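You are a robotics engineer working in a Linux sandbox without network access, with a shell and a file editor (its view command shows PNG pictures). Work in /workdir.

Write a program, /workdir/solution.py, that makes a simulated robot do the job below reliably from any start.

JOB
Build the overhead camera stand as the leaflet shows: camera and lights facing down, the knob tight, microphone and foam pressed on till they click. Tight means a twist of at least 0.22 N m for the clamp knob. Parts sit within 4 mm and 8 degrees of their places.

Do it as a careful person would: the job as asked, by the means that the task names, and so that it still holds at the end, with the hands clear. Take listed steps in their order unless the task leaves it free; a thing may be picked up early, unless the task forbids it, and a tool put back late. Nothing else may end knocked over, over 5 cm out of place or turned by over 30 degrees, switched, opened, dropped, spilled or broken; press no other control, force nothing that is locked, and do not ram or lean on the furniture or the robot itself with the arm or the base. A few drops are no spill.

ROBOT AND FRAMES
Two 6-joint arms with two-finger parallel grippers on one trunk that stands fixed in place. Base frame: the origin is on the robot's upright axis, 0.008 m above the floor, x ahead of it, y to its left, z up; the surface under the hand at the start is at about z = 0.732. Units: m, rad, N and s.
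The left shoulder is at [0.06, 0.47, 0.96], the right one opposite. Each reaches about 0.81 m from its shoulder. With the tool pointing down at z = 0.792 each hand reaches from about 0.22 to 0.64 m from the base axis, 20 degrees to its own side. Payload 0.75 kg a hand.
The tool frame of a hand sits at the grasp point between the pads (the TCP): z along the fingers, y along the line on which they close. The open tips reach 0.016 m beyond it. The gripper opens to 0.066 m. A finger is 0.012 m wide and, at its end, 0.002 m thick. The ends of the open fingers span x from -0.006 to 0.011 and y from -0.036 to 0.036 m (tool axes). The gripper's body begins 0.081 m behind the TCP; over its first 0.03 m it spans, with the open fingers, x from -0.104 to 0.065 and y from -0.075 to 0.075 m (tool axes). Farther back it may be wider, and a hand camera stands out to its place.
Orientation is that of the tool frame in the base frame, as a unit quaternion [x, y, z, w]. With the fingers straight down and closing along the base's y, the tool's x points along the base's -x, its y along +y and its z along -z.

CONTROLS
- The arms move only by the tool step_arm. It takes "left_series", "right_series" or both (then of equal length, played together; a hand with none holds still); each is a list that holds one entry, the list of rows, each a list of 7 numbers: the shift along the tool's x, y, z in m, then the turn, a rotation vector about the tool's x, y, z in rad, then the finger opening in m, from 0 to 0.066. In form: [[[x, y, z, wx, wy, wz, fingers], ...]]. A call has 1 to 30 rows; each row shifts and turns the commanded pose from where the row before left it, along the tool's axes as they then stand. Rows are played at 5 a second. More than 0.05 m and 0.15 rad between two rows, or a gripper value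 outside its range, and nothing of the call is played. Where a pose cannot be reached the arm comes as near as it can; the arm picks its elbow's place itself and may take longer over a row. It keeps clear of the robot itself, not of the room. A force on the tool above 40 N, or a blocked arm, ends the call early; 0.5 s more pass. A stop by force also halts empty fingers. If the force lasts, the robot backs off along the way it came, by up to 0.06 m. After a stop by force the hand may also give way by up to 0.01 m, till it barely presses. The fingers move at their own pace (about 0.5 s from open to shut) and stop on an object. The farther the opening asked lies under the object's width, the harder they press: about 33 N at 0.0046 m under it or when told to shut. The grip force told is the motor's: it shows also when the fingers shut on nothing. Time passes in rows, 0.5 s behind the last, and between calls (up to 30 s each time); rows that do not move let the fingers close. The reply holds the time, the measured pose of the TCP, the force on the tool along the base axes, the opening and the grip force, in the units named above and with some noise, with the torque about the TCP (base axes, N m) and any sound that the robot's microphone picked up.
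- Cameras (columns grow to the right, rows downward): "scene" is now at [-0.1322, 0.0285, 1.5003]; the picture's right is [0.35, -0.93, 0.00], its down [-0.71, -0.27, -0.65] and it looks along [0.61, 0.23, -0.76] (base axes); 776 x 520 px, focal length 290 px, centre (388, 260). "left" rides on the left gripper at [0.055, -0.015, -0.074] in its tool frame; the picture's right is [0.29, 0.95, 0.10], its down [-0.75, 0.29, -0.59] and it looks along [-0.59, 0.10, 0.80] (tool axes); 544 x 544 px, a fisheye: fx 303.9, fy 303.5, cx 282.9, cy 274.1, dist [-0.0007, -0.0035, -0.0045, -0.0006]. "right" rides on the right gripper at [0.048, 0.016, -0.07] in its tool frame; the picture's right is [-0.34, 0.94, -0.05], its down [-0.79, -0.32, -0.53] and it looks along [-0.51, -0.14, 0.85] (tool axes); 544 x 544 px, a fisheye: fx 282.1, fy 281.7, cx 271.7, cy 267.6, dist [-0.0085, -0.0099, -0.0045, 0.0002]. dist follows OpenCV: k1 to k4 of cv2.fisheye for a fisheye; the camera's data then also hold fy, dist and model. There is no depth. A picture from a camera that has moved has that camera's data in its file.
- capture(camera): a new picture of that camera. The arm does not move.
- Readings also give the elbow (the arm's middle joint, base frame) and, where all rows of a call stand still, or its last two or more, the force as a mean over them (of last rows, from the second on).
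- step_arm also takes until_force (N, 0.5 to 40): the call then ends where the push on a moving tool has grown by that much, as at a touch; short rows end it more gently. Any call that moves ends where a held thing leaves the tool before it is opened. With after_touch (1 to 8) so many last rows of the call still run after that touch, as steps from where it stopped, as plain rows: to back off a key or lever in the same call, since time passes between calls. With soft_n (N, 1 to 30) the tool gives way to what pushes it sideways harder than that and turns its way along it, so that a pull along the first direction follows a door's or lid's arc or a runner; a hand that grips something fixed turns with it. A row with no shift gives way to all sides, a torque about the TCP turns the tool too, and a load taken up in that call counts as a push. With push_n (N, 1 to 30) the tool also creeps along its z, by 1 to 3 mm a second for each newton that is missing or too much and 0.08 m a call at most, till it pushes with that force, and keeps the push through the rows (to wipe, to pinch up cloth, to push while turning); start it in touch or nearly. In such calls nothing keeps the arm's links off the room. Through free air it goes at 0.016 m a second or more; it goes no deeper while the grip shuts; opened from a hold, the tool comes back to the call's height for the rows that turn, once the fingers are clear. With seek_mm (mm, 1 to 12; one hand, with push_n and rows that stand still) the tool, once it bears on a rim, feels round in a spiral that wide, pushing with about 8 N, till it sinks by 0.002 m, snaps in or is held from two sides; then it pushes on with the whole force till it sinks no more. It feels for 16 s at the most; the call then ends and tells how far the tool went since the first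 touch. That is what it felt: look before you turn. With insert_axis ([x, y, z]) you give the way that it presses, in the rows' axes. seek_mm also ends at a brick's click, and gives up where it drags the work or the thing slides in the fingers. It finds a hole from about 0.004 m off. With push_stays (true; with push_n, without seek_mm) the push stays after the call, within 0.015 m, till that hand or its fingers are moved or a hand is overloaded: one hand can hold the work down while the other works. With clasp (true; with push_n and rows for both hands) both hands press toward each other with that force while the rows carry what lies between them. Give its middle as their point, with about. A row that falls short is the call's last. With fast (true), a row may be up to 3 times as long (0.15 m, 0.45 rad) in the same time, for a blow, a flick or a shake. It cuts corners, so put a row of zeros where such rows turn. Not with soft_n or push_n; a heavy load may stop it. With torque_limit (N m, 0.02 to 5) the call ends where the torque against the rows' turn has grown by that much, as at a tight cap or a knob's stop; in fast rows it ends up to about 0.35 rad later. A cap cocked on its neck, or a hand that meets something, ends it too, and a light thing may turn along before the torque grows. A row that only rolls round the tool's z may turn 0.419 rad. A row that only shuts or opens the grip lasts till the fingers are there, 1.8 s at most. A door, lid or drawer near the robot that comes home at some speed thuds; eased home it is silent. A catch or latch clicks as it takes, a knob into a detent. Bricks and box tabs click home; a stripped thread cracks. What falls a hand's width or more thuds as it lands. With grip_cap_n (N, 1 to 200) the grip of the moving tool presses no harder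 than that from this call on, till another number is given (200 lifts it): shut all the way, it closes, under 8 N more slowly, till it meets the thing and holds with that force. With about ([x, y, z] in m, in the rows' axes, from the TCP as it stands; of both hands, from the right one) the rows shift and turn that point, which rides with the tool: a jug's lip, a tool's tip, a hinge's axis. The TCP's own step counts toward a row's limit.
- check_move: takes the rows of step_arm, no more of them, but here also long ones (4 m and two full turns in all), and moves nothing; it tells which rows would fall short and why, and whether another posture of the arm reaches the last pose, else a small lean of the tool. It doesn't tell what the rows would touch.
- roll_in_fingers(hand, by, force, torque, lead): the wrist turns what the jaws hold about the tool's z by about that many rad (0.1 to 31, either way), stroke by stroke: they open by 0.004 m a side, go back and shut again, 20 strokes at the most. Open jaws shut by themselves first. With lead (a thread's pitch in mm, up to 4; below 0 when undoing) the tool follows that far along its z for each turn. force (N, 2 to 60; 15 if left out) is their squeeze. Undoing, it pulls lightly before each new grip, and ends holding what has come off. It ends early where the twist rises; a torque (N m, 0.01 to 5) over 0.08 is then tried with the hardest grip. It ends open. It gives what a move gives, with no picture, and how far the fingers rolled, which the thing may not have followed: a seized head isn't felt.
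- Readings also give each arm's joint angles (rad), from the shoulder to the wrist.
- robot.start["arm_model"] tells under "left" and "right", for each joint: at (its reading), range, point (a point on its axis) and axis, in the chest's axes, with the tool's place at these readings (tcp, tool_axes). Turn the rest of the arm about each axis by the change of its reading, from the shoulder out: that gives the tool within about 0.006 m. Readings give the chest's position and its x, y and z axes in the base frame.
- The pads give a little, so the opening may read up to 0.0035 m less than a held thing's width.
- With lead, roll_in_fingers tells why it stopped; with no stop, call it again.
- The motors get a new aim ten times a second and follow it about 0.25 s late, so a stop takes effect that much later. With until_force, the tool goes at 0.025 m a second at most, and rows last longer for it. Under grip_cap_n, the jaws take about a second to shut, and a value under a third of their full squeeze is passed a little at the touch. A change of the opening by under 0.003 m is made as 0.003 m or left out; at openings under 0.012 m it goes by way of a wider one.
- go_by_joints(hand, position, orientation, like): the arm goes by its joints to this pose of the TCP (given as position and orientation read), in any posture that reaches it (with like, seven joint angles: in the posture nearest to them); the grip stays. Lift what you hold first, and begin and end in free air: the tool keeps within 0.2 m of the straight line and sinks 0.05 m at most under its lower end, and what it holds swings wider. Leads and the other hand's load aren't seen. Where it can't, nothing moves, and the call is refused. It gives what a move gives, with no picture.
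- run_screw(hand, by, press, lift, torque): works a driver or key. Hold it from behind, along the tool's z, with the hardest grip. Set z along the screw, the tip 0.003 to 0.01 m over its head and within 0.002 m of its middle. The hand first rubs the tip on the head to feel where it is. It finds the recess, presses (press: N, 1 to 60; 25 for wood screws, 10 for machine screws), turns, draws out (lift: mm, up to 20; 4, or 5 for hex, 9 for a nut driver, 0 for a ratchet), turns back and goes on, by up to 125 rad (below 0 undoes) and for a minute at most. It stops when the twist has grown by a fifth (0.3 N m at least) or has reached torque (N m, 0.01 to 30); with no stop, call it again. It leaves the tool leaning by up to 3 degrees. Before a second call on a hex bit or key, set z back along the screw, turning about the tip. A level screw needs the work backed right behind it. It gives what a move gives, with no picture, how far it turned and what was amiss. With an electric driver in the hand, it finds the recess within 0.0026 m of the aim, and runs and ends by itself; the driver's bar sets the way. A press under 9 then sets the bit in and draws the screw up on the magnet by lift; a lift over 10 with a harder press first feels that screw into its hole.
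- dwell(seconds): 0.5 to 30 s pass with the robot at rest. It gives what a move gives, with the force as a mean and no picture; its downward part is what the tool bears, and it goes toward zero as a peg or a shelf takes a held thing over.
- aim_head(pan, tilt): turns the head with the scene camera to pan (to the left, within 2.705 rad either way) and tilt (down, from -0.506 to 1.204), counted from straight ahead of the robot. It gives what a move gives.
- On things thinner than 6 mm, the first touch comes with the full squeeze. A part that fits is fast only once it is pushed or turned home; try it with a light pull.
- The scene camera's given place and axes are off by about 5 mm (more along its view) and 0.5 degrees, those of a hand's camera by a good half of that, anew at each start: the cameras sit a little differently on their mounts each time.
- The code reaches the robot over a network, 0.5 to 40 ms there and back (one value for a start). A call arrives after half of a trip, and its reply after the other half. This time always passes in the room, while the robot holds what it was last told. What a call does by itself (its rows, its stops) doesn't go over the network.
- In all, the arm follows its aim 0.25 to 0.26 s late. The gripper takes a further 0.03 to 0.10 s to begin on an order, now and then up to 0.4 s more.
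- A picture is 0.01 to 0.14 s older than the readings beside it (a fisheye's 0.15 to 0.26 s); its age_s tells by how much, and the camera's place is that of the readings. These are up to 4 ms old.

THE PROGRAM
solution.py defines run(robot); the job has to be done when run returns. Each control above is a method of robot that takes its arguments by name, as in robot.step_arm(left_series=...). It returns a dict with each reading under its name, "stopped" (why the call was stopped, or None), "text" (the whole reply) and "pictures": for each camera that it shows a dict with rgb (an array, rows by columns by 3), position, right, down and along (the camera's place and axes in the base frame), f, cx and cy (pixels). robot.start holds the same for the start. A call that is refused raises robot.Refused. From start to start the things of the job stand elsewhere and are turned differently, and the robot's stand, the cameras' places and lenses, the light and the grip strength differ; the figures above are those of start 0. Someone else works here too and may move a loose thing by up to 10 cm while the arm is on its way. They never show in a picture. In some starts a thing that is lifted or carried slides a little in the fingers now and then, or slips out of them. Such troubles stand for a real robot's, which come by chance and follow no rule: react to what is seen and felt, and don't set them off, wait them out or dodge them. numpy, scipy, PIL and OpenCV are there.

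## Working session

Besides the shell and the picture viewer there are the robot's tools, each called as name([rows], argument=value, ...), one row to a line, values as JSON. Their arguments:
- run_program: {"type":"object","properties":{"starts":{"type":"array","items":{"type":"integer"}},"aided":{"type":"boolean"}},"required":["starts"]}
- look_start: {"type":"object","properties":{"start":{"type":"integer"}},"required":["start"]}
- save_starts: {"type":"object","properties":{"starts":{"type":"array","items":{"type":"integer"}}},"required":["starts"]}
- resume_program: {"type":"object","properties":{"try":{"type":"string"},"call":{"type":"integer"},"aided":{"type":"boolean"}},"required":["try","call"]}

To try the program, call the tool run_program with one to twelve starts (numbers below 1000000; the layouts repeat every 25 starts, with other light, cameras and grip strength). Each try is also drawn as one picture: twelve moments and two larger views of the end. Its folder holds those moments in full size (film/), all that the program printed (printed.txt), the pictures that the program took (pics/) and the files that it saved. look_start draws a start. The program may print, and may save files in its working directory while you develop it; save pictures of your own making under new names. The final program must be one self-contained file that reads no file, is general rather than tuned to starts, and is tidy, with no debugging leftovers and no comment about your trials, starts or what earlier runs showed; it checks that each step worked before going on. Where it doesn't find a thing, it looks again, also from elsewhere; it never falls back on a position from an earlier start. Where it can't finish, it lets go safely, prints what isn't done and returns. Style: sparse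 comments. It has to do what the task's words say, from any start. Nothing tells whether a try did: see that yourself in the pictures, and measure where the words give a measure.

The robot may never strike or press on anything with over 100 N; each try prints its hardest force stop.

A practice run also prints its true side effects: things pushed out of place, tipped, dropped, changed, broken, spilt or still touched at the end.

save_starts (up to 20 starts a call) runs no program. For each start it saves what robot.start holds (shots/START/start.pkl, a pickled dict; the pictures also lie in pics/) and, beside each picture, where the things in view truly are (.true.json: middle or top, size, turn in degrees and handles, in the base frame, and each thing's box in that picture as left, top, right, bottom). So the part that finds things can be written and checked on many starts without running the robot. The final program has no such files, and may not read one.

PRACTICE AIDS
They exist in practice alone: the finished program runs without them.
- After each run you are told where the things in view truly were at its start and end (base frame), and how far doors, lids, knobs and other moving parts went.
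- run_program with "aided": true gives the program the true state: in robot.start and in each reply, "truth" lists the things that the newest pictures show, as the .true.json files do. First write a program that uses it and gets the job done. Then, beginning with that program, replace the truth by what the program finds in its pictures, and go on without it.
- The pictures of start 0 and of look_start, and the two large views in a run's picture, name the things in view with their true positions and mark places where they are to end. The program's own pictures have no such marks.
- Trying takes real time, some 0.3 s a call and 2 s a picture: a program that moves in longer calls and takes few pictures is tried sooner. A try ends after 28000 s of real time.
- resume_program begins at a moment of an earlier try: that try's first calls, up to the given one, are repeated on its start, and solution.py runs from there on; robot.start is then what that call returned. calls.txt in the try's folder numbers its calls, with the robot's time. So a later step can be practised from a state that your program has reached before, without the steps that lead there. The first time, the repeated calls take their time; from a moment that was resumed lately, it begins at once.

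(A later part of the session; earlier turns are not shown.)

```bash
cd /workdir && cat src/f_world.py src/g_space.py
```

```text
# ---------------------------------------------------------------- what is known

class Thing:
    def __init__(self, name, kind):
        self.name, self.kind = name, kind
        self.parent, self.local, self.shape, self.size = None, None, None, 1.0
        self.tried, self.trail, self.score, self.clicked = [], [], 0.0, False

    @property
    def known(self):
        return self.local is not None and (not isinstance(self.parent, Thing) or self.parent.known)

    @property
    def pose(self):
        return self.local if self.parent is None else self.parent.pose @ self.local

    @property
    def middle(self):
        return apply(self.pose, self.shape.middle)

    @property
    def solids(self):
        return placed(self.shape.solids, self.pose)

    @property
    def squashed(self):
        return self.kind.soft and isinstance(self.parent, Arm) and self.parent.width < 0.85 * self.parent.grasp.width

    @property
    def twins(self):
        """The turns of the part that make no difference."""
        centre = pose(p=self.shape.middle * Z)
        return centre @ self.kind.twins @ inv(centre)

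    @property
    def lookalikes(self):
        """Wrong poses that have the same outline as the present one."""
        return [turned(self.pose, rot(np.pi * self.pose[:3, 0]), self.middle)] if self.kind.sides == 2 else []

    def rests(self):
        """The rotations in which the part can lie, the steadiest first."""
        pieces = self.shape.corners
        centre = np.average([piece.mean(0) for piece in pieces], 0, [ConvexHull(piece).volume for piece in pieces])
        outline = apply(spins(1 if self.kind.keyed else 24), self.shape.points).reshape(-1, 3)
        planes = np.unique(ConvexHull(outline).equations.round(6), axis=0)
        heights = -(planes[:, :3] @ centre + planes[:, 3])
        steady = (depth_in([planes], centre + heights[:, None] * planes[:, :3]) > -1e-5) & (heights < 3 * heights.min())
        ups = []
        for up in -planes[steady, :3][np.argsort(heights[steady])]:
            if all(angle(self.kind.twins[:, :3, :3] @ up, other).min() > 0.3 for other in ups):
                ups.append(up)
        return [swing(up, Z) for up in ups] if self.kind.seat else [np.eye(3)]

    def nearest(self, T):
        """Of the poses that are as good as T, the one that is turned the least against the present one."""
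        poses = T @ self.twins
        return poses[(poses * self.pose)[:, :3, :3].sum((1, 2)).argmax()]

    def mistrust(self, grasp):
        """A cost on grasps like those that were tried already."""
        return sum(1.5 * np.exp(-((self.twins @ T - grasp)[:, :3] ** 2 @ [5, 5, 5, 1e4]).sum(1).min()) for T in self.tried)

    def around(self, point, R):
        """The pose with this rotation that has the part's middle at the point."""
        return pose(R, point - R @ self.shape.middle)

    def rides_on(self, other):
        return self is other or self.parent is other or isinstance(self.parent, Thing) and self.parent.rides_on(other)


def doubt_of(shift, spin):
    return np.diag(np.r_[np.broadcast_to(shift, 3), np.broadcast_to(spin, 3)] ** 2)


SLACK = doubt_of(0.6 * MM, 0.0025)


class World:
    """A Kalman filter over the arms' errors, the kit's scale and the things' poses on their parents."""

    def __init__(self, robot, arms, things):
        self.robot, self.arms, self.things, self.head = robot, arms, things, Head()
        keys = [(arm, field) for arm in arms for field in ("offsets", "root", "slack", "mount")]
        keys += [(self.head, "mount")] + [(thing, "local") for thing in things]
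        self.slot = {key: slice(6 * i + 1, 6 * i + 7) for i, key in enumerate(keys)}
        self.P = np.zeros((6 * len(keys) + 1,) * 2)
        self.P[0, 0] = 0.03 ** 2
        self.scale, self.drawn_scale, self.table_height = 0.97, None, 0.74
        self.last_seen, self.rest = {arm: arm.q for arm in arms}, None
        for arm in arms:
            self.add((arm, "offsets"), doubt_of([0.02, 0.01, 0.012], [0.045, 0.035, 0.03]))
            self.add((arm, "root"), doubt_of(1.5 * MM, 0.002))
            self.add((arm, "slack"), SLACK)
            self.add((arm, "mount"), doubt_of(2.6 * MM, 0.006))
        self.redraw()

    def add(self, key, doubt):
        self.P[self.slot[key], self.slot[key]] += doubt

    def redraw(self):
        self.drawn_scale = self.scale
        for thing in self.things:
            thing.shape = Shape(self.scale * thing.size, thing.kind.pitch)
            thing.kind.draw(thing.shape)
            thing.shape.finish()

    def put(self, thing, T, doubt, parent=None):
        """Forgets what was known of a thing and starts from pose T."""
        for arm in self.arms:
            arm.held = thing if arm is parent else None if arm.held is thing else arm.held
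        thing.parent, thing.local = parent, T if parent is None else inv(parent.pose) @ T
        slot = self.slot[thing, "local"]
        self.P[slot], self.P[:, slot] = 0, 0
        self.loosen(thing, doubt)

    def forget(self, thing):
        if thing.known:
            thing.trail.append(np.r_[thing.middle[:2], self.table_height + 0.02])
        self.put(thing, None, doubt_of(0, 0))

    def loosen(self, thing, doubt, pivot=None):
        A = adjoint(pose(p=thing.shape.middle if pivot is None else pivot))
        A[:, 5] *= thing.kind.sides > 0
        self.add((thing, "local"), A @ doubt @ A.T)

    def effect(self, owner, frame):
        """How the state moves an arm's tool or a thing, as a step in the axes of frame."""
        J, back = np.zeros((6, len(self.P))), inv(frame)
        while isinstance(owner, Thing):
            J[:, self.slot[owner, "local"]] = adjoint(back @ owner.pose)
            owner = owner.parent
        if owner in self.arms:
            frames = owner.frames(owner.q)
            J[:, self.slot[owner, "offsets"]] = np.array([adjoint(back @ F)[:, 3 + a] for F, a in zip(frames, AXES)]).T
            J[:, self.slot[owner, "root"]] = adjoint(back @ owner.root)
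            J[:, self.slot[owner, "slack"]] = adjoint(back @ frames[-1])
        return J

    def aim_head(self, pan, tilt):
        self.robot.aim_head(pan=pan, tilt=tilt)
        self.head.mount = None
        self.add((self.head, "mount"), doubt_of([0.005, 0.005, 0.01], 0.009))
        return self.capture(self.head)

    def capture(self, arm):
        """A picture taken at rest, since it is older than the readings."""
        if any(each.reply is not self.rest for each in self.arms):
            self.rest = self.robot.dwell(seconds=0.5)
            for each in self.arms:
                each.read(self.rest)
        picture = self.robot.capture(camera=arm.name)["pictures"][arm.name]
        if arm is self.head:
            arm.mount = camera_pose(picture) if arm.mount is None else arm.mount
            return View(picture, arm)
        kept = np.exp(-norm((arm.q - self.last_seen[arm]) * [2, 2, 2, 1, 1, 1]))
        slot = self.slot[arm, "slack"]
        self.P[slot] *= kept
        self.P[:, slot] *= kept
        self.P[slot, slot] += (1 - kept ** 2) * SLACK
        arm.slack, self.last_seen[arm] = step(kept * gap(np.eye(4), arm.slack)), arm.q
        return View(picture, arm)

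    def obscure(self, view, thing):
        """Tells the view what may hide the thing."""
        solids = [s for t in self.things if t.known and t is not thing for s in placed(t.shape.solids[t.kind.floors:], t.pose)]
        solids += [s for arm in self.arms if arm is not view.camera for s in arm_solids(arm, arm.q)]
        view.blockers = view.fingers + placed(solids, inv(view.pose))

    def expect(self, view, thing):
        """Where a fresh view should show the thing, how that depends on the state, and its covariance."""
        T, camera = thing.pose, view.pose
        M = inv(camera) @ T
        J = self.effect(thing, T) - self.effect(view.camera, T)
        J[:, self.slot[view.camera, "mount"]] = -adjoint(inv(M))
        J[:3, 0] = inv(M)[:3, 3]
        M[:3, 3] *= self.drawn_scale / self.scale
        self.obscure(view, thing)
        return M, J, J @ self.P @ J.T + doubt_of(0.02 * MM, 1e-4)

    def match(self, view, thing):
        M, _, S = self.expect(view, thing)
        e, _, normal = view.edges(thing.shape, M)
        if len(e) < 6:
            return Match(M)
        slopes = view.slopes(M, e[:, :3], normal)[1]
        spread = np.sqrt(np.percentile(((slopes @ S) * slopes).sum(1), 85))
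        tries = [(M, (3, 2, 2))]
        if spread > 1:
            tries.append((M, (7, 4, 3, 2)))
        if spread > 2.5:
            start = view.slide(thing.shape, M, int(min(3 * spread, 60))).M
            tries += [(start, (4, 3, 2)), (start, (11, 7, 4, 3, 2))]
        if spread > 10:
            starts = [view.slide(thing.shape, start, 100, 2).M for start in turn(2, [0, -0.09, 0.09]) @ M]
            tries += [(start, (40, 25, 25, 15, 15, 9, 5, 3, 2)) for start in [M, *starts]]
        matches = [view.fit(thing.shape, start, M, S, reaches) for start, reaches in tries]
        for match in matches:
            d = gap(M, match.M)
            match.surprise = d @ np.linalg.solve(S, d)
        return max(matches, key=lambda match: match.score * min(1, match.count / len(e)) - 0.002 * match.surprise)

    def absorb(self, view, thing, match):
        M, J, S = self.expect(view, thing)
        self.update(J, S, gap(M, match.M), match.information)

    def pin(self, thing, change, information):
        """Takes it as measured that a thing's pose on its parent is off by this step."""
        J = np.eye(len(self.P))[self.slot[thing, "local"]]
        S = J @ self.P @ J.T + doubt_of(0.02 * MM, 1e-4)
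        self.update(J, S, np.linalg.solve(np.linalg.inv(S) + information, information @ change), information)

    def update(self, J, S, change, information):
        gain = self.P @ J.T @ np.linalg.inv(S)
        self.P -= gain @ (S - np.linalg.inv(np.linalg.inv(S) + information)) @ gain.T
        self.P = (self.P + self.P.T) / 2
        dx = gain @ change
        self.scale *= 1 + dx[0]
        for (owner, field), slot in self.slot.items():
            value = getattr(owner, field)
            if value is not None:
                setattr(owner, field, value + dx[slot] if field == "offsets" else value @ step(dx[slot]))
        if abs(self.scale / self.drawn_scale - 1) > 0.002:
            self.redraw()

    def sight_fingers(self, view):
        """Corrects the camera's place on its hand by the look of the fingers."""
        arm, shape = view.camera, finger_shape(view.camera.width)
        M, J = inv(arm.mount), np.zeros((6, len(self.P)))
        J[:, self.slot[arm, "mount"]] = -adjoint(arm.mount)
        S = J @ self.P @ J.T + doubt_of(0.1 * MM, 0.001)
        view.blockers = []
        match = max((view.fit(shape, start, M, S, reaches) for start in (M, view.slide(shape, M, 30).M)
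                     for reaches in ((4, 3, 2), (16, 10, 6, 3, 2))), key=lambda match: match.score)
        view.blockers = view.fingers
        if match.score > 0.4:
            self.update(J, S, gap(M, match.M), match.information / 4)
        return match


def arm_solids(arm, q):
    """The arm's hand and forearm as convex solids in the base frame."""
    frames = arm.frames(q)
    hand, forearm = finger_shape(arm.width), Shape(1)
    for limits in (((-22, 22), (-75, 75), (-108, -80)), ((20, 66), (-26, 26), (-98, -62)),
                   ((-104, -20), (-22, 22), (-140, -96)), ((-30, 30), (-30, 30), (-230, -108))):
        hand.solid(list(itertools.product(*limits)))
    forearm.solid(list(itertools.product((-30, 30), (-30, 30), (-30, 300))))
    return placed(hand.solids, frames[-1]) + placed(forearm.solids, frames[2])


# ---------------------------------------------------------------- free space

@functools.lru_cache(64)
def hand_balls(opening):
    """Balls that cover the hand, as rows of centre and radius in the tool's frame."""
    finger = []
    for z in (15.6, 11, 5, -2, -10, -19, -30):
        u = (16 - z) / 46
        finger += [(x, y, z, 0.4 + 1.5 * u) for x in np.linspace(-1.3 - 16 * u, 8.4 + 9 * u, 3)
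                   for y in (0.4 + 4 * u, 1.6 + 20 * u)]
    finger += [(x, 14, z, 15) for x in (-12, 2, 17) for z in (-46, -66)]
    balls = [(x, k * (y + opening / MM / 2), z, r) for x, y, z, r in finger for k in (-1, 1)]
    balls += [(x, y, -95, 20) for x in (-10, 10) for y in range(-63, 64, 21)]
    balls += [(x, y, z, r) for x, z, r in ((53, -76, 18), (33, -88, 16), (-87, -113, 27), (-52, -125, 24))
              for y in (-12, 12)]
    balls += [(0, 0, -130, 31), (0, 0, -165, 36), (0, 0, -200, 38)]
    return np.array(balls) * MM


def load_balls(thing, local):
    points = thing.shape.edges[:, :3]
    points = points[np.unique((points / 0.008).round(), axis=0, return_index=True)[1]]
    return np.c_[apply(local, points), np.full(len(points), 2 * MM)]


def slab(x, y, z):
    return np.unique(ConvexHull(list(itertools.product(x, y, z))).equations.round(7), axis=0)


ROOM = [slab((-0.4, 0.2), (-0.8, 0.8), (0, 0.92)), slab((-1, 2), (0.71, 1), (0, 2))]
LEVERS = np.array([3, 3, 3, 1, 1, 0.7])
LIFTS = np.array([(0, -a, b, 0, (a - b) / 2, 0) for a, b in ((0.12, 0), (0.25, 0), (0.3, 0.3), (0.45, 0.15), (0.75, 0.4))])


class Space:
    """What one arm has to keep clear of just now."""

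    def __init__(self, world, arm, leave_out=(), alone=False):
        self.arm, self.floor = arm, world.table_height
        self.groups = [(t.middle, t.shape.radius, t.solids) for t in world.things
                       if t.known and not t.rides_on(arm) and t not in leave_out]
        self.groups.append((np.zeros(3), 9, ROOM))
        for other in world.arms:
            for q in [other.q, *other.intent] if other is not arm and not alone else ():
                frames = other.frames(q)
                load = placed(other.held.shape.solids, frames[-1] @ other.held.local) if other.held else []
                self.groups.append((frames[3][:3, 3], 0.36, arm_solids(other, q) + load))

    def clearance(self, centres, radii, worth=1):
        points = centres.reshape(-1, 3)
        room = np.minimum(points[:, 2] - self.floor, 0.1)
        for middle, radius, solids in self.groups:
            near = np.flatnonzero(((points - middle) ** 2).sum(1) < (radius + 0.065) ** 2)
            for some in np.array_split(near, 1 + len(near) // 8000) if len(near) else ():
                room[some] = np.minimum(room[some], -depth_in(solids, points[some]))
        return ((room.reshape(centres.shape[:-1]) - radii) * worth).min(-1)

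    def around_hand(self, T, opening):
        """The hand's clearance, that of its bulky parts counting for less."""
        balls = hand_balls(opening)
        return self.clearance(apply(T, balls[:, :3]), balls[:, 3], np.where(balls[:, 3] > 0.01, 0.3, 1))

    def around_forearm(self, q):
        return self.clearance(apply(self.arm.frames(q)[2], np.outer(np.linspace(0.05, 0.27, 6), Z)), 0.038)

    def around_arm(self, q):
        """The clearance of the hand, its load and the forearm in each posture."""
        arm, balls = self.arm, hand_balls(self.arm.width)
        if arm.held:
            balls = np.vstack([balls, load_balls(arm.held, arm.held.local)])
        return np.minimum(self.clearance(apply(arm.frames(q)[-1], balls[:, :3]), balls[:, 3]), self.around_forearm(q))

    def route(self, goal, margin=0.028):
        """Joint postures that lead to the goal through free space."""
        arm, start = self.arm, self.arm.q
        ends = self.around_arm(np.array([start, goal]))
        ends = np.minimum(0.65 * ends, ends - 4e-5 / margin)

        def is_free(a, b):
            q = np.linspace(a, b, 2 + int(norm((b - a) * LEVERS) / 0.08))
            away = norm((q[:, None] - [start, goal]) * LEVERS, axis=2)
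            return (self.around_arm(q) > np.minimum((ends + 1.5 * margin * np.maximum(away - 0.25, 0)).min(1), margin)).all()

        stops = [start, goal]
        for q in (start, goal):
            T = arm.frames(q)[-1]
            backed = [arm.joints(moved(T, up * Z - back * T[:3, 2]), q)
                      for back, up in ((0.04, 0), (0.09, 0), (0.15, 0), (0, 0.04), (0, 0.1), (0.05, 0.05),
                                       (0.08, 0.08 * T[2, 2]), (0.16, 0.12 * T[2, 2]))]
            stops += backed + [p + lift for p in (q, backed[1]) for lift in LIFTS]
            if margin < 0.02:
                aside = np.array([arm.joints(moved(T, far * S[:3, 0] + up * Z), q) for S in spins(12)
                                  for far, up in ((0.04, 0.002), (0.08, 0.01), (0.12, 0.04), (0.12, 0.15))])
                stops += list(aside[self.around_arm(aside) > self.around_arm(q)])
        for u in (0.25, 0.5, 0.75):
            between = start + u * (goal - start)
            stops += [between + lift for lift in LIFTS] + [np.r_[arm.home[:3], between[3:]]]
        stops = np.vstack([stops[:2], np.clip(stops[2:], LOWEST + 0.05, HIGHEST - 0.05)])
        lengths = norm((stops[:, None] - stops) * LEVERS, axis=2)
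        queue, reached = [(0, 0, [0])], set()
        while queue:
            _, gone, way = heapq.heappop(queue)
            if way[-1] in reached or len(way) > 1 and not is_free(*stops[way[-2:]]):
                continue
            if way[-1] == 1:
                return stops[way[1:]]
            reached.add(way[-1])
            for i, length in enumerate(gone + 0.3 + lengths[way[-1]]):
                heapq.heappush(queue, (length + lengths[i, 1], length, way + [i]))
        if margin > 0.005:
            return self.route(goal, margin / 2.5)
        raise Trouble(f"no free way for the {self.arm.name} arm")

    def lookouts(self, point, distance, elevation=55 * DEG, bearing=None, across=np.zeros(3)):
        """Postures from which the hand's camera sees a point, the best first; across is a line of sight to avoid."""
        arm = self.arm
        outward = heading(point - arm.shoulder[:3, 3])
        far, high, side, roll, lean = (a.ravel() for a in np.meshgrid(
            distance * np.array([1, 1.25, 1.6, 2.1]), np.arange(10, 86, 15) * DEG, np.arange(-80, 81, 20) * DEG,
            np.array([0, -50, 50, -100, 100, -150, 150]) * DEG, np.array([12, 24]) * DEG))
        T = turn(2, outward + side) @ turn(1, high - np.pi / 2) @ DOWN
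        eyes = point - far[:, None] * T[:, :3, 2]
        T = T @ turn(2, roll) @ turn(1, lean)
        T = moved(T, eyes - apply(T, arm.mount[:3, 3]))
        q = arm.postures(T)
        cost = 4 * np.log(far / distance) + ((high - elevation) / 0.4) ** 2 + 3 * (unit(point - eyes) @ across) ** 2
        cost += (side / 1.5) ** 2 if bearing is None else (wrap(outward + side - bearing) / 0.4) ** 2
        cost = (cost[:, None] + 0.5 * strain(q) + 0.35 * abs(q - arm.q).max(-1)).ravel()
        order = np.argsort(cost)[:np.isfinite(cost).sum()]
        solids = [s for middle, radius, group in self.groups for s in group if depth_in([s], point[None])[0] < -0.02]
        for some in np.array_split(order, 1 + len(order) // 30) if len(order) else ():
            postures = q.reshape(-1, 6)[some]
            yield from postures[(self.around_arm(postures) > 0.025) & ~hidden(solids, point, eyes[some // 2], 4 * MM)]
```

```bash
cd /workdir && cat src/h_plan.py src/i_find.py
```

```text
# ---------------------------------------------------------------- grasps

GAPS = np.array([14, 10, 7]) * MM       # how much wider than a part the fingers open, from roomy to tight
HOVERS = np.array([22, 15, 9]) * MM     # how high above a place a part is brought before it is lowered
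SKEWS = np.array([0, -15, 15, -30, 30]) * DEG


class Grasp:
    """The tool's pose in a part's frame, with the part's width between the fingers."""

    def __init__(self, T, width, cost=0.0, firm=True):
        self.T, self.width, self.cost, self.firm = T, width, cost, firm
        self.openings = np.minimum(width + GAPS, WIDEST)

    def fits(self, thing):
        balls = np.vstack([hand_balls(self.openings[0]), hand_balls(self.width + (1.5 if self.firm else 7) * MM)])
        return (depth_in(thing.shape.solids, apply(self.T, balls[:, :3])) + balls[:, 3]).max() < 0


def grasps_of(thing, scale, rough):
    """The pinches of a part at every lean of the hand. Rough ones are skewed and serve only to carry it."""
    grasps, kind = [], thing.kind
    for rank, (middle, axis, width, beyond) in enumerate(kind.grips):
        for y, skewed in itertools.product((axis, -axis)[:1 + kind.sides % 2], SKEWS if rough and kind.keyed else [0]):
            upright = pose(p=np.array(middle) * scale * MM) @ turn(2, skewed) @ pose(np.c_[np.cross(y, -Z), y, -Z])
            back = pose(p=np.array([-3.5, 0, beyond - 16 - 11 * abs(skewed)]) * MM)
            tools = upright @ turn(1, np.arange(-180, 180, 2.5 if rough and not skewed else 7.5) * DEG) @ back
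            grasps += [Grasp(T, width * scale * MM * (1 + 0.7 * abs(skewed)), 0.6 * rank + 6 * abs(skewed), not skewed)
                       for T in tools]
    return grasps


class Place:
    """A pose of a part, with what it costs each arm to have it there in each grasp."""

    def __init__(self, thing, T, rise=0.0, drop=0.0, cost=0.0):
        self.T, self.rise, self.drop, self.cost = T, rise, drop, cost
        self.poses = T @ thing.twins

    def rate(self, arm, grasps, floor):
        """Costs by grasp, twin and wrist posture, leaving obstacles aside."""
        tools = self.poses @ np.array([grasp.T for grasp in grasps])[:, None]
        lean = angle(tools[..., :3, 2], -Z)
        usable = lean < np.where(tools[..., 2, 3] - floor > 0.08, 95 * DEG, 62 * DEG)
        usable &= norm(apply(tools, -LINKS[6]) - arm.shoulder[:3, 3], axis=-1) < 0.605
        cost = np.full(lean.shape + (2,), np.inf, np.float32)
        T = tools[usable]
        q, above = arm.postures(T), arm.postures(moved(T, (self.rise + HOVERS[0]) * Z))
        cost[usable] = (np.maximum(strain(q), 0.7 * strain(above)) + (lean[usable, None] / (32 * DEG)) ** 2
                        + np.where(abs(q - above).max(-1) < 1, 0, np.inf))
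        return cost

    def room(self, space, tools, opening, hover):
        """The hand's clearance at the place and on its ways in and out."""
        tools = moved(tools, self.drop * Z)
        ways = [tools @ pose(p=-u * hover * Z) for u in (0, 1, 2.2)]
        ways += [moved(tools, u * (self.rise - self.drop + hover) * Z) for u in (0.5, 1)]
        return space.around_hand(np.array(ways), opening).min(0)

    def crowding(self, space, grasp, twins):
        """What the obstacles add to those costs."""
        tools = self.poses[twins] @ grasp.T
        roomy, tight = (self.room(space, tools, grasp.openings[k], HOVERS[k]) for k in (0, -1))
        tight = np.minimum(tight, 0.3 * space.around_forearm(space.arm.postures(tools)[:, 0]))
        cost = 3 * np.exp(-np.maximum(tight, -MM) / (1.5 * MM)) + 1.5 * np.exp(-np.maximum(roomy, 0) / (2 * MM))
        cost += sum(2 * (space.around_hand(tools @ pose(p=-back * Z), grasp.openings[-1]) < 0) for back in (0.07, 0.1))
        return np.where(tight > -MM, cost, np.inf)


class Stance:
    """One way of having a part at a place: the arm, its grasp and posture, and the part's pose."""

    def __init__(self, place, space, grasp, twin, branch, cost):
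        self.place, self.arm, self.grasp, self.twin, self.cost = place, space.arm, grasp, twin, cost
        self.T = place.poses[twin]
        tool = self.T @ grasp.T
        self.q = self.arm.postures(tool)[branch]
        self.opening, self.hover = max(itertools.product(grasp.openings, HOVERS), key=lambda pair: (
            min(place.room(space, tool, *pair), 2.5 * MM) + 0.1 * sum(pair)))


class Planner:
    """Finds the cheapest chain of grasps that brings a part to one of its goals, by way of other places."""

    REGRIP = 5.0

    def __init__(self, world, thing, goals, stops=(), lift=0.0, rough=False):
        self.thing, self.spaces = thing, {arm: Space(world, arm, [thing], alone=True) for arm in world.arms}
        grasps = grasps_of(thing, world.scale, rough)
        self.holder = thing.parent if thing.parent in world.arms else None
        if self.holder:
            grasps.append(Grasp(inv(thing.local), self.holder.grasp.width, np.inf, self.holder.grasp.firm))
        self.holds = list(itertools.product(world.arms, grasps))
        self.places = [*goals, *stops] + ([] if self.holder else [Place(thing, thing.pose, lift)])
        self.goals = len(goals)
        self.tables = [np.concatenate([place.rate(arm, grasps, world.table_height) for arm in world.arms])
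                       for place in self.places]
        self.best = np.array([table.min((1, 2)) for table in self.tables])
        self.best[:self.goals, [not grasp.firm for _, grasp in self.holds]] = np.inf
        self.effort = np.array([grasp.cost + thing.mistrust(grasp.T) for grasp in grasps] * 2)
        self.checked, self.stances = set(), []

    def chain(self):
        """The cheapest list of (place, hold) by the present costs."""
        extra = np.array([place.cost for place in self.places])
        taking = self.best + self.effort
        remaining = np.where(np.arange(len(self.places)) < self.goals, extra, np.inf)
        for _ in range(4):
            holding = (self.best + remaining[:, None]).min(0)
            remaining[self.goals:] = (extra + self.REGRIP + (taking + holding).min(1))[self.goals:]
        holding = (self.best + remaining[:, None]).min(0)
        links, place = [], len(self.places) - 1
        if self.holder:
            hold = max(i for i, (arm, _) in enumerate(self.holds) if arm is self.holder)
            place, total = (self.best[:, hold] + remaining).argmin(), holding[hold]
            links.append((place, hold))
        else:
            total = remaining[place] - self.REGRIP
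        while np.isfinite(total) and place >= self.goals:
            hold = (taking[place] + holding).argmin()
            links.append((place, hold))
            place = (self.best[:, hold] + remaining).argmin()
            links.append((place, hold))
        return links, total

    def solve(self):
        """Checks the cheapest chains for obstacles till one stands, and returns its cost."""
        while True:
            links, total = self.chain()
            if not np.isfinite(total):
                return total
            if self.checked.issuperset(links):
                for p, h in links:
                    (arm, grasp), choice = self.holds[h], divmod(self.tables[p][h].argmin(), 2)
                    self.stances.append(Stance(self.places[p], self.spaces[arm], grasp, *choice, self.best[p, h]))
                return total
            for p, h in set(links) - self.checked:
                (arm, grasp), costs = self.holds[h], self.tables[p][h]
                twins = np.flatnonzero(np.isfinite(costs).any(1))
                costs[twins] += self.places[p].crowding(self.spaces[arm], grasp, twins)[:, None]
                self.best[p, h] = costs.min()
                self.checked.add((p, h))
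                if np.isfinite(grasp.cost) and not grasp.fits(self.thing):
                    self.best[:, h] = np.inf


# ---------------------------------------------------------------- finding things

CELL, ABOVE_TABLE = 0.003, 0.018
CHART = np.stack(np.meshgrid(np.arange(0.17, 0.9, CELL), np.arange(-0.72, 0.72, CELL), 0), -1)[:, :, 0]


def chart_of(world, view, floors=()):
    """The view's colours as seen from above, without the known things; the last layer is what isn't bare table."""
    P = apply(inv(view.pose), CHART.reshape(-1, 3) + (world.table_height + ABOVE_TABLE) * Z).reshape(CHART.shape)
    uv = view.project(P)
    seen = view.inside(uv) & (P[..., 2] > 0)
    chart = np.dstack([view.sample(uv, tint.copy(), cv2.INTER_LINEAR) * seen for tint in np.moveaxis(view.tints, 2, 0)[:-1]])
    world.obscure(view, None)
    view.blockers += placed(floors, inv(view.pose))
    covered = np.zeros(seen.shape, np.uint8)
    covered[::2, ::2] = cv2.dilate(chart.max(2), np.ones((3, 3)))[::2, ::2] > 0.15
    covered[covered > 0] = np.concatenate([hidden(view.blockers, np.zeros(3), some, 1.5 * MM)
                                           for some in np.array_split(P[covered > 0], 30)])
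    chart *= 1 - cv2.dilate(covered, np.ones((3, 3)))[..., None]
    return np.dstack([chart, chart.sum(2).clip(0, 1) + 0.6 * ~seen]).astype(np.float32)


def hints(world, chart, thing, most=3):
    """Places where the chart has a patch of the thing's colours and size, the likeliest first."""
    shape, R = thing.shape, thing.rests[0]
    layers = [chart[..., colour].copy() for colour in thing.kind.colours]
    half = int(shape.radius / CELL) + 5
    best = np.zeros(chart.shape[:2], np.float32)
    for S in spins(24 if shape.radius > 0.05 else 3):
        figure = np.zeros((2 * half + 1,) * 2, np.float32)
        for piece in shape.corners:
            outline = ((piece - shape.middle) @ (S[:2, :3] @ R).T / CELL + half).round().astype(np.int32)
            cv2.fillConvexPoly(figure, cv2.convexHull(outline), 1)
        rim = cv2.dilate(figure, np.ones((11, 11))) - cv2.dilate(figure, np.ones((5, 5)))
        shares = np.array([cv2.filter2D(layer, -1, figure / figure.sum()) for layer in layers])
        around = cv2.filter2D(0.7 * sum(layers) + 0.8 * chart[..., -1], -1, rim / rim.sum())
        best = np.maximum(best, np.minimum(shares.sum(0), 0.2 + 4 * shares.min(0)) - around)
    found = []
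    while len(found) < most and best.max() > 0.12:
        row, column = divmod(best.argmax(), best.shape[1])
        found.append((best.max(), CHART[row, column] + (world.table_height + ABOVE_TABLE) * Z))
        cv2.circle(best, (int(column), int(row)), half - 3, 0, -1)
    return found


def lying(thing, point):
    """The ways in which a thing may lie around a point."""
    count = 60 if thing.shape.radius > 0.05 else 24
    for R in thing.rests:
        alike = (thing.kind.sides or count) if abs(R[2, 2]) > 0.999 else 1
        yield from thing.around(point, spins(count)[:count // alike, :3, :3] @ R)


def search(world, view, thing, seeds, reach, doubt=doubt_of(6 * MM, 0.2)):
    """The best match near any of the seed poses, which may be off to the side by reach. The first wins a near tie."""
    world.obscure(view, thing)
    shape, seeds, up = thing.shape, inv(view.pose) @ np.array(list(seeds)), view.pose[2, :3]
    pixel = norm(apply(seeds[0], shape.middle)) / view.focal[0]
    blur = 2 if shape.radius > 45 * pixel and reach > 0.01 and view.lens is not None else 1
    A = adjoint(pose(p=shape.middle))

    def slide(M):
        match = view.slide(shape, M, int(min(reach / pixel, 100)), blur)
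        before, after = apply(M, shape.middle), apply(match.M, shape.middle)
        if unit(after) @ up < -0.45:
            match.M = moved(match.M, after * (before @ up / (after @ up) - 1))
        return match

    def refine(starts):
        matches = [view.fit(shape, M, M, A @ doubt @ A.T, reaches) for M in starts for reaches in ((4, 3, 2), (9, 6, 3, 2))]
        for match in matches:
            match.score *= min(1, 1.8 * match.count / (1 + len(shape.seen_from(inv(match.M)[:3, 3]))))
        return max(matches, key=lambda match: match.merit * (1.06 if match in matches[:2] else 1))

    slid = sorted(map(slide, seeds), key=lambda match: -match.score)
    by_face = {tuple((up @ match.M[:3, :3]).round()): match for match in slid[::-1] if match.score > 0.5 * slid[0].score}
    best = refine([seeds[0]] + [match.M for match in dict.fromkeys([*slid[:5], *by_face.values()])])
    if 0.25 < best.score < 0.7 and doubt[3, 3] > 0.01:
        middle = apply(best.M, shape.middle)
        best = refine([best.M] + [turned(best.M, rot(0.4 * axis), middle) for axis in spins(6)[:, :3, 0]])
    return best


LEVEL = doubt_of([0.015, 0.015, 0.02], [0.002, 0.002, 0.1])
FLAT = doubt_of([2 * MM, 2 * MM, 0.2 * MM], [3e-4, 3e-4, 0.005])
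PLAIN_FIRST = ("yoke", "boom", "battery", "weight", "foam", "camera", "post", "first light", "second light",
               "microphone", "spacer", "knob", "washer")


class Scout:
    """Moves the cameras about, finds the things and keeps track of them."""

    def __init__(self, robot):
        self.robot, self.arms = robot, [Arm(robot, "left", 1), Arm(robot, "right", -1)]
        self.things = {name: Thing(name, kind) for name, kind in KIT.items()}
        self.board, self.leaflet, self.base = (self.things[name] for name in ("board", "leaflet", "base"))
        self.parts = [self.things[name] for name in PLAIN_FIRST]
        self.world = World(robot, self.arms, list(self.things.values()))
        self.board_places = self.board_votes = None

    def other(self, arm):
        return self.arms[arm is self.arms[0]]

    def go(self, arm, q, spread=True):
        space = Space(self.world, arm)
        arm.travel(space.route(q), 0.8 if arm.held else 1)
        if spread and not arm.held and arm.opening < WIDEST and space.around_hand(arm.pose, WIDEST) > 4 * MM:
            arm.set_fingers(WIDEST)

    def park(self, *arms):
        for arm in arms:
            if abs(arm.q - arm.home).max() > 0.1:
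                self.go(arm, arm.home)

    def position(self, arm, point, distance, **how):
        """Brings a hand's camera to where it sees a point."""
        q = next(Space(self.world, arm).lookouts(point, distance, **how), None)
        if q is None:
            raise Trouble(f"the {arm.name} hand can't look there")
        self.go(arm, q)

    def look(self, point, distance, arms=None, **how):
        """A picture of a point by the nearest hand that can see it."""
        for arm in arms or sorted(self.arms, key=lambda arm: (bool(arm.held), -arm.side * point[1])):
            with contextlib.suppress(Trouble):
                if not self.other(arm).held:
                    self.park(self.other(arm))
                self.position(arm, point, distance, **how)
                return self.world.capture(arm)
        raise Trouble("no hand can look there")

    def track(self, view, thing, seeds=()):
        """Refines a thing's pose, or finds it near one of the seed poses. Returns None if too little of it shows."""
        if thing.squashed:
            return None
        match = self.world.match(view, thing)
        good = match.count >= 10 and match.score > 0.42 and match.surprise < 60
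        log_match(self.world, view, thing, match, "track", good)
        if len(seeds) and not (good and match.score > 0.64):
            rival = search(self.world, view, thing, [*seeds, *thing.lookalikes], 0.015)
            better = rival.merit > 1.17 * match.merit and rival.score * rival.count > match.score * match.count
            log_match(self.world, view, thing, rival, "rival", rival.score > 0.52 and (better or not good))
            if rival.score > 0.52 and (better or not good):
                self.adopt(view, thing, rival, thing.parent)
                return True
        if good:
            self.world.absorb(view, thing, match)
        return bool(good) if good or match.count > 0.6 * len(thing.shape.seen_from(inv(match.M)[:3, 3])) else None

    def adopt(self, view, thing, match, parent=None, doubt=doubt_of(0.01, 0.2)):
        match.M[:3, 3] *= self.world.scale / self.world.drawn_scale
        self.world.put(thing, view.pose @ match.M, doubt, parent)
        self.world.absorb(view, thing, match)

    def recognise(self, view, thing, point, reach, seeds=(), least=0.55):
        """Tries to find the thing lying near a point."""
        world, doubt = self.world, LEVEL if thing is self.base else doubt_of(6 * MM, 0.2)
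        match = search(world, view, thing, [*seeds, *lying(thing, point)], reach, doubt)
        T = view.pose @ match.M
        foot = apply(T, thing.shape.points)[:, 2].min() - world.table_height
        rivals = [other for other in self.parts if other.known and other is not thing
                  and norm(other.middle - apply(T, thing.shape.middle)) < 0.016]
        good = match.score > least and (thing is self.base or -0.012 < foot < 0.04 and all(
            other.parent is None and other.kind.draw is not thing.kind.draw and other.score < match.score for other in rivals))
        log_match(self.world, view, thing, match, "recognise foot %.0f" % (foot / MM), good)
        if good:
            thing.score = match.score
            self.adopt(view, thing, match, doubt=doubt)
            for other in rivals if thing is not self.base else ():
                world.forget(other)
        return good

    def disputed(self, view, thing):
        """Whether a fresh search in this view has the thing lying another way."""
        rival = search(self.world, view, thing, [thing.pose, *lying(thing, thing.middle)], 0.012)
        log_match(self.world, view, thing, rival, "dispute %.2f" % norm(gap(thing.pose, thing.nearest(view.pose @ rival.M))[3:]), True)
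        return rival.score > 0.47 and norm(gap(thing.pose, thing.nearest(view.pose @ rival.M))[3:]) > 0.4

    def scan(self, view, leave_out=None):
        """Takes in what a view shows, and returns leads to the missing things: strength, place and thing."""
        world, eye, leads = self.world, view.pose[:3, 3], []
        if view.camera in self.arms:
            self.survey(view)
            for thing in [self.base, *self.parts]:
                loose = thing.known and thing.parent is None and thing is not leave_out
                if loose and norm(thing.middle - eye) < 0.27 + 1.5 * thing.shape.radius:
                    world.loosen(thing, doubt_of([0.5 * MM, 0.5 * MM, 0.1 * MM], [3e-4, 3e-4, 0.003]))
                    if self.track(view, thing) is False and thing.kind.seat:
                        world.forget(thing)
        missing = [thing for thing in self.parts if thing.local is None]
        chart = chart_of(world, view, self.base.solids) if missing else None
        for thing in missing:
            for strength, point in hints(world, chart, thing):
                strength *= self.credit(eye, point)
                if strength > 0.3 and not thing.known and norm(point - eye) < 0.3 + 2 * thing.shape.radius:
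                    self.recognise(view, thing, point, 0.02, least=0.5 if thing.shape.radius > 0.05 else 0.55)
                leads.append((strength, point, thing))
        return leads

    def credit(self, eye, point):
        """How likely a patch of colour is a missing part rather than the leaflet or the room."""
        on_leaflet = hidden(self.leaflet.solids, eye, point[None], 0.025)[0]
        return (0.4 if on_leaflet else 1) * (0.4 if depth_in(self.board.solids, point[None])[0] < -0.09 else 1)

    def find(self, wanted):
        """Follows up the head's and the hands' leads, and combs the table, till the wanted things are known."""
        if all(thing.known for thing in wanted):
            return True
        self.park(*self.arms)
        leads = self.scan(self.world.capture(self.world.head))
        leads += [(0.7, point, thing) for thing in wanted for point in thing.trail[-2:]]
        for strength, floor, xs, ys in ((0.42, self.board, (-0.27, 0, 0.27), (0.02,)),
                                        (0.34, self.base, (-0.05, 0.05), (-0.11, -0.04)),
                                        (0.3, self.board, (-0.4, -0.14, 0.14, 0.4), (-0.13, 0.16))):
            leads += [(strength, apply(floor.pose, (x, y, 0.02 if floor is self.base else 0.01)), None) for x in xs for y in ys]
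        visited = [self.base.middle + Z]
        while len(visited) < 36 and (missing := [thing for thing in wanted if not thing.known]):
            leads = [(strength, point, thing) for strength, point, thing in leads if thing in [None, *missing]
                     and strength > 0.1 and norm(point - visited, axis=1).min() > 0.04]
            if not leads:
                break
            points = np.array([lead[1] for lead in leads])
            taken = [s for thing in self.parts if thing.known for s in thing.solids] + ROOM
            worth = np.where(depth_in(taken, points - 4 * MM * Z) > -6 * MM, 0.2, 1) * [lead[0] for lead in leads]
            visited.append(points[np.argmax(worth - 0.3 * norm((points - visited[-1])[:, :2], axis=1))])
            log("lead", visited[-1], [(round(float(l[0]), 2), l[2] and l[2].name) for l in leads if (l[1] == visited[-1]).all()])
            try:
                view = self.look(visited[-1], 0.23, elevation=65 * DEG)
            except Trouble:
                continue
            leads += self.scan(view)
            for thing in missing if len(missing) < 3 else ():
                if not thing.known:
                    self.recognise(view, thing, visited[-1], 0.06, least=0.62)
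        return all(thing.known for thing in wanted)

    def calibrate(self, arm):
        """Learns the errors of an arm and its camera from the fingers and from three views of the base."""
        world, base = self.world, self.base
        world.sight_fingers(world.capture(arm))
        outward, good = heading(base.middle - arm.shoulder[:3, 3]), 0
        for distance, elevation, side in 2 * ((0.28, 55, 0), (0.2, 40, 0.6), (0.22, 70, -0.8), (0.3, 45, -0.4)):
            view = self.look(base.middle, distance, [arm], elevation=elevation * DEG, bearing=outward + side)
            good += self.track(view, base) or self.recognise(view, base, base.middle, 0.11, [base.pose])
            if good == 3:
                return view.balance(view.spots(base.shape, inv(view.pose) @ base.pose)[0])
        raise Trouble(f"the {arm.name} camera doesn't show the base")

    def prepare(self):
        world, base = self.world, self.base
        for arm in self.arms:
            arm.resync()
            arm.travel([arm.home])
        for pan, tilt in ((0, 0.9), (0.2, 0.8), (-0.2, 1.0)):
            view = world.aim_head(pan, tilt)
            view.balance(view.project(apply(inv(view.pose), [(0.1, y, 0.74) for y in np.linspace(-0.3, 0.3, 25)])))
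            if any(self.recognise(view, base, point + 0.025 * Z, 0.03, least=0.48)
                   for _, point in hints(world, chart_of(world, view), base, 5)):
                break
        else:
            raise Trouble("can't find the base")
        world.put(base, base.pose, LEVEL)
        for arm in self.arms:
            world.table_height = base.pose[2, 3] - 8 * MM
            self.calibrate(arm)
        self.track(view, base)
        view.balance(view.spots(base.shape, inv(view.pose) @ base.pose)[0])
        self.furnish(view)
        log("prepared: scale", world.scale, "table", world.table_height, [a.offsets * 1000 for a in self.arms], [a.white for a in self.arms])
        self.park(*self.arms)

    def furnish(self, view):
        """Finds the leaflet and the board in the head's picture."""
        world, eye, (x, y, _) = self.world, view.pose[:3, 3], self.base.middle
        world.table_height = z = self.base.pose[2, 3] - 8 * MM * world.scale
        seeds = [moved(turn(2, yaw * DEG), [0.7, 0, z + up]) for yaw in range(-114, -65, 8) for up in (-0.03, 0, 0.03)]
        T = view.pose @ search(world, view, self.leaflet, seeds, 0.3, doubt_of(0.04, [0.003, 0.003, 0.1])).M
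        self.leaflet.size = np.clip((z - eye[2]) / (T[2, 3] - eye[2]), 0.85, 1.15)
        world.redraw()
        world.put(self.leaflet, moved(T, (self.leaflet.size - 1) * (T[:3, 3] - eye)), LEVEL)
        seeds = [moved(turn(2, yaw * DEG), [x + 0.05, y, self.base.pose[2, 3]]) for yaw in np.arange(-108, -71, 1.5)]
        self.board.local = view.pose @ search(world, view, self.board, seeds, 0.13, 16 * FLAT).M
        grid = np.array(np.meshgrid(np.arange(-18, 19, 3), np.arange(-75, 76, 3), np.linspace(-2, 2, 7))).reshape(3, -1).T
        self.board_places = self.board.pose @ moved(turn(2, grid[:, 2] * DEG), grid * [MM, MM, 0])
        self.board_votes = 30.0 * (abs(grid[:, 1]) < 10) - norm(grid, axis=1) / 10
        log_view(view, [self.board, self.leaflet, self.base], "furnish")

    def survey(self, view):
        """Adds a hand's view to the votes on where the faint board and its ribs lie."""
        world, board = self.world, self.board
        self.board_places[:, 2, 3] = self.base.pose[2, 3]
        self.board_votes += view.sweep(board.shape, self.board_places)
        M = inv(view.pose) @ self.board_places[self.board_votes.argmax()]
        world.obscure(view, board)
        board.local = view.pose @ view.fit(board.shape, M, M, FLAT, (4, 3, 2)).M
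        world.table_height = self.base.pose[2, 3] - 8 * MM * world.scale
        log("    board", board.pose[:3, 3], heading(board.pose[:3, 0]) / DEG)
```

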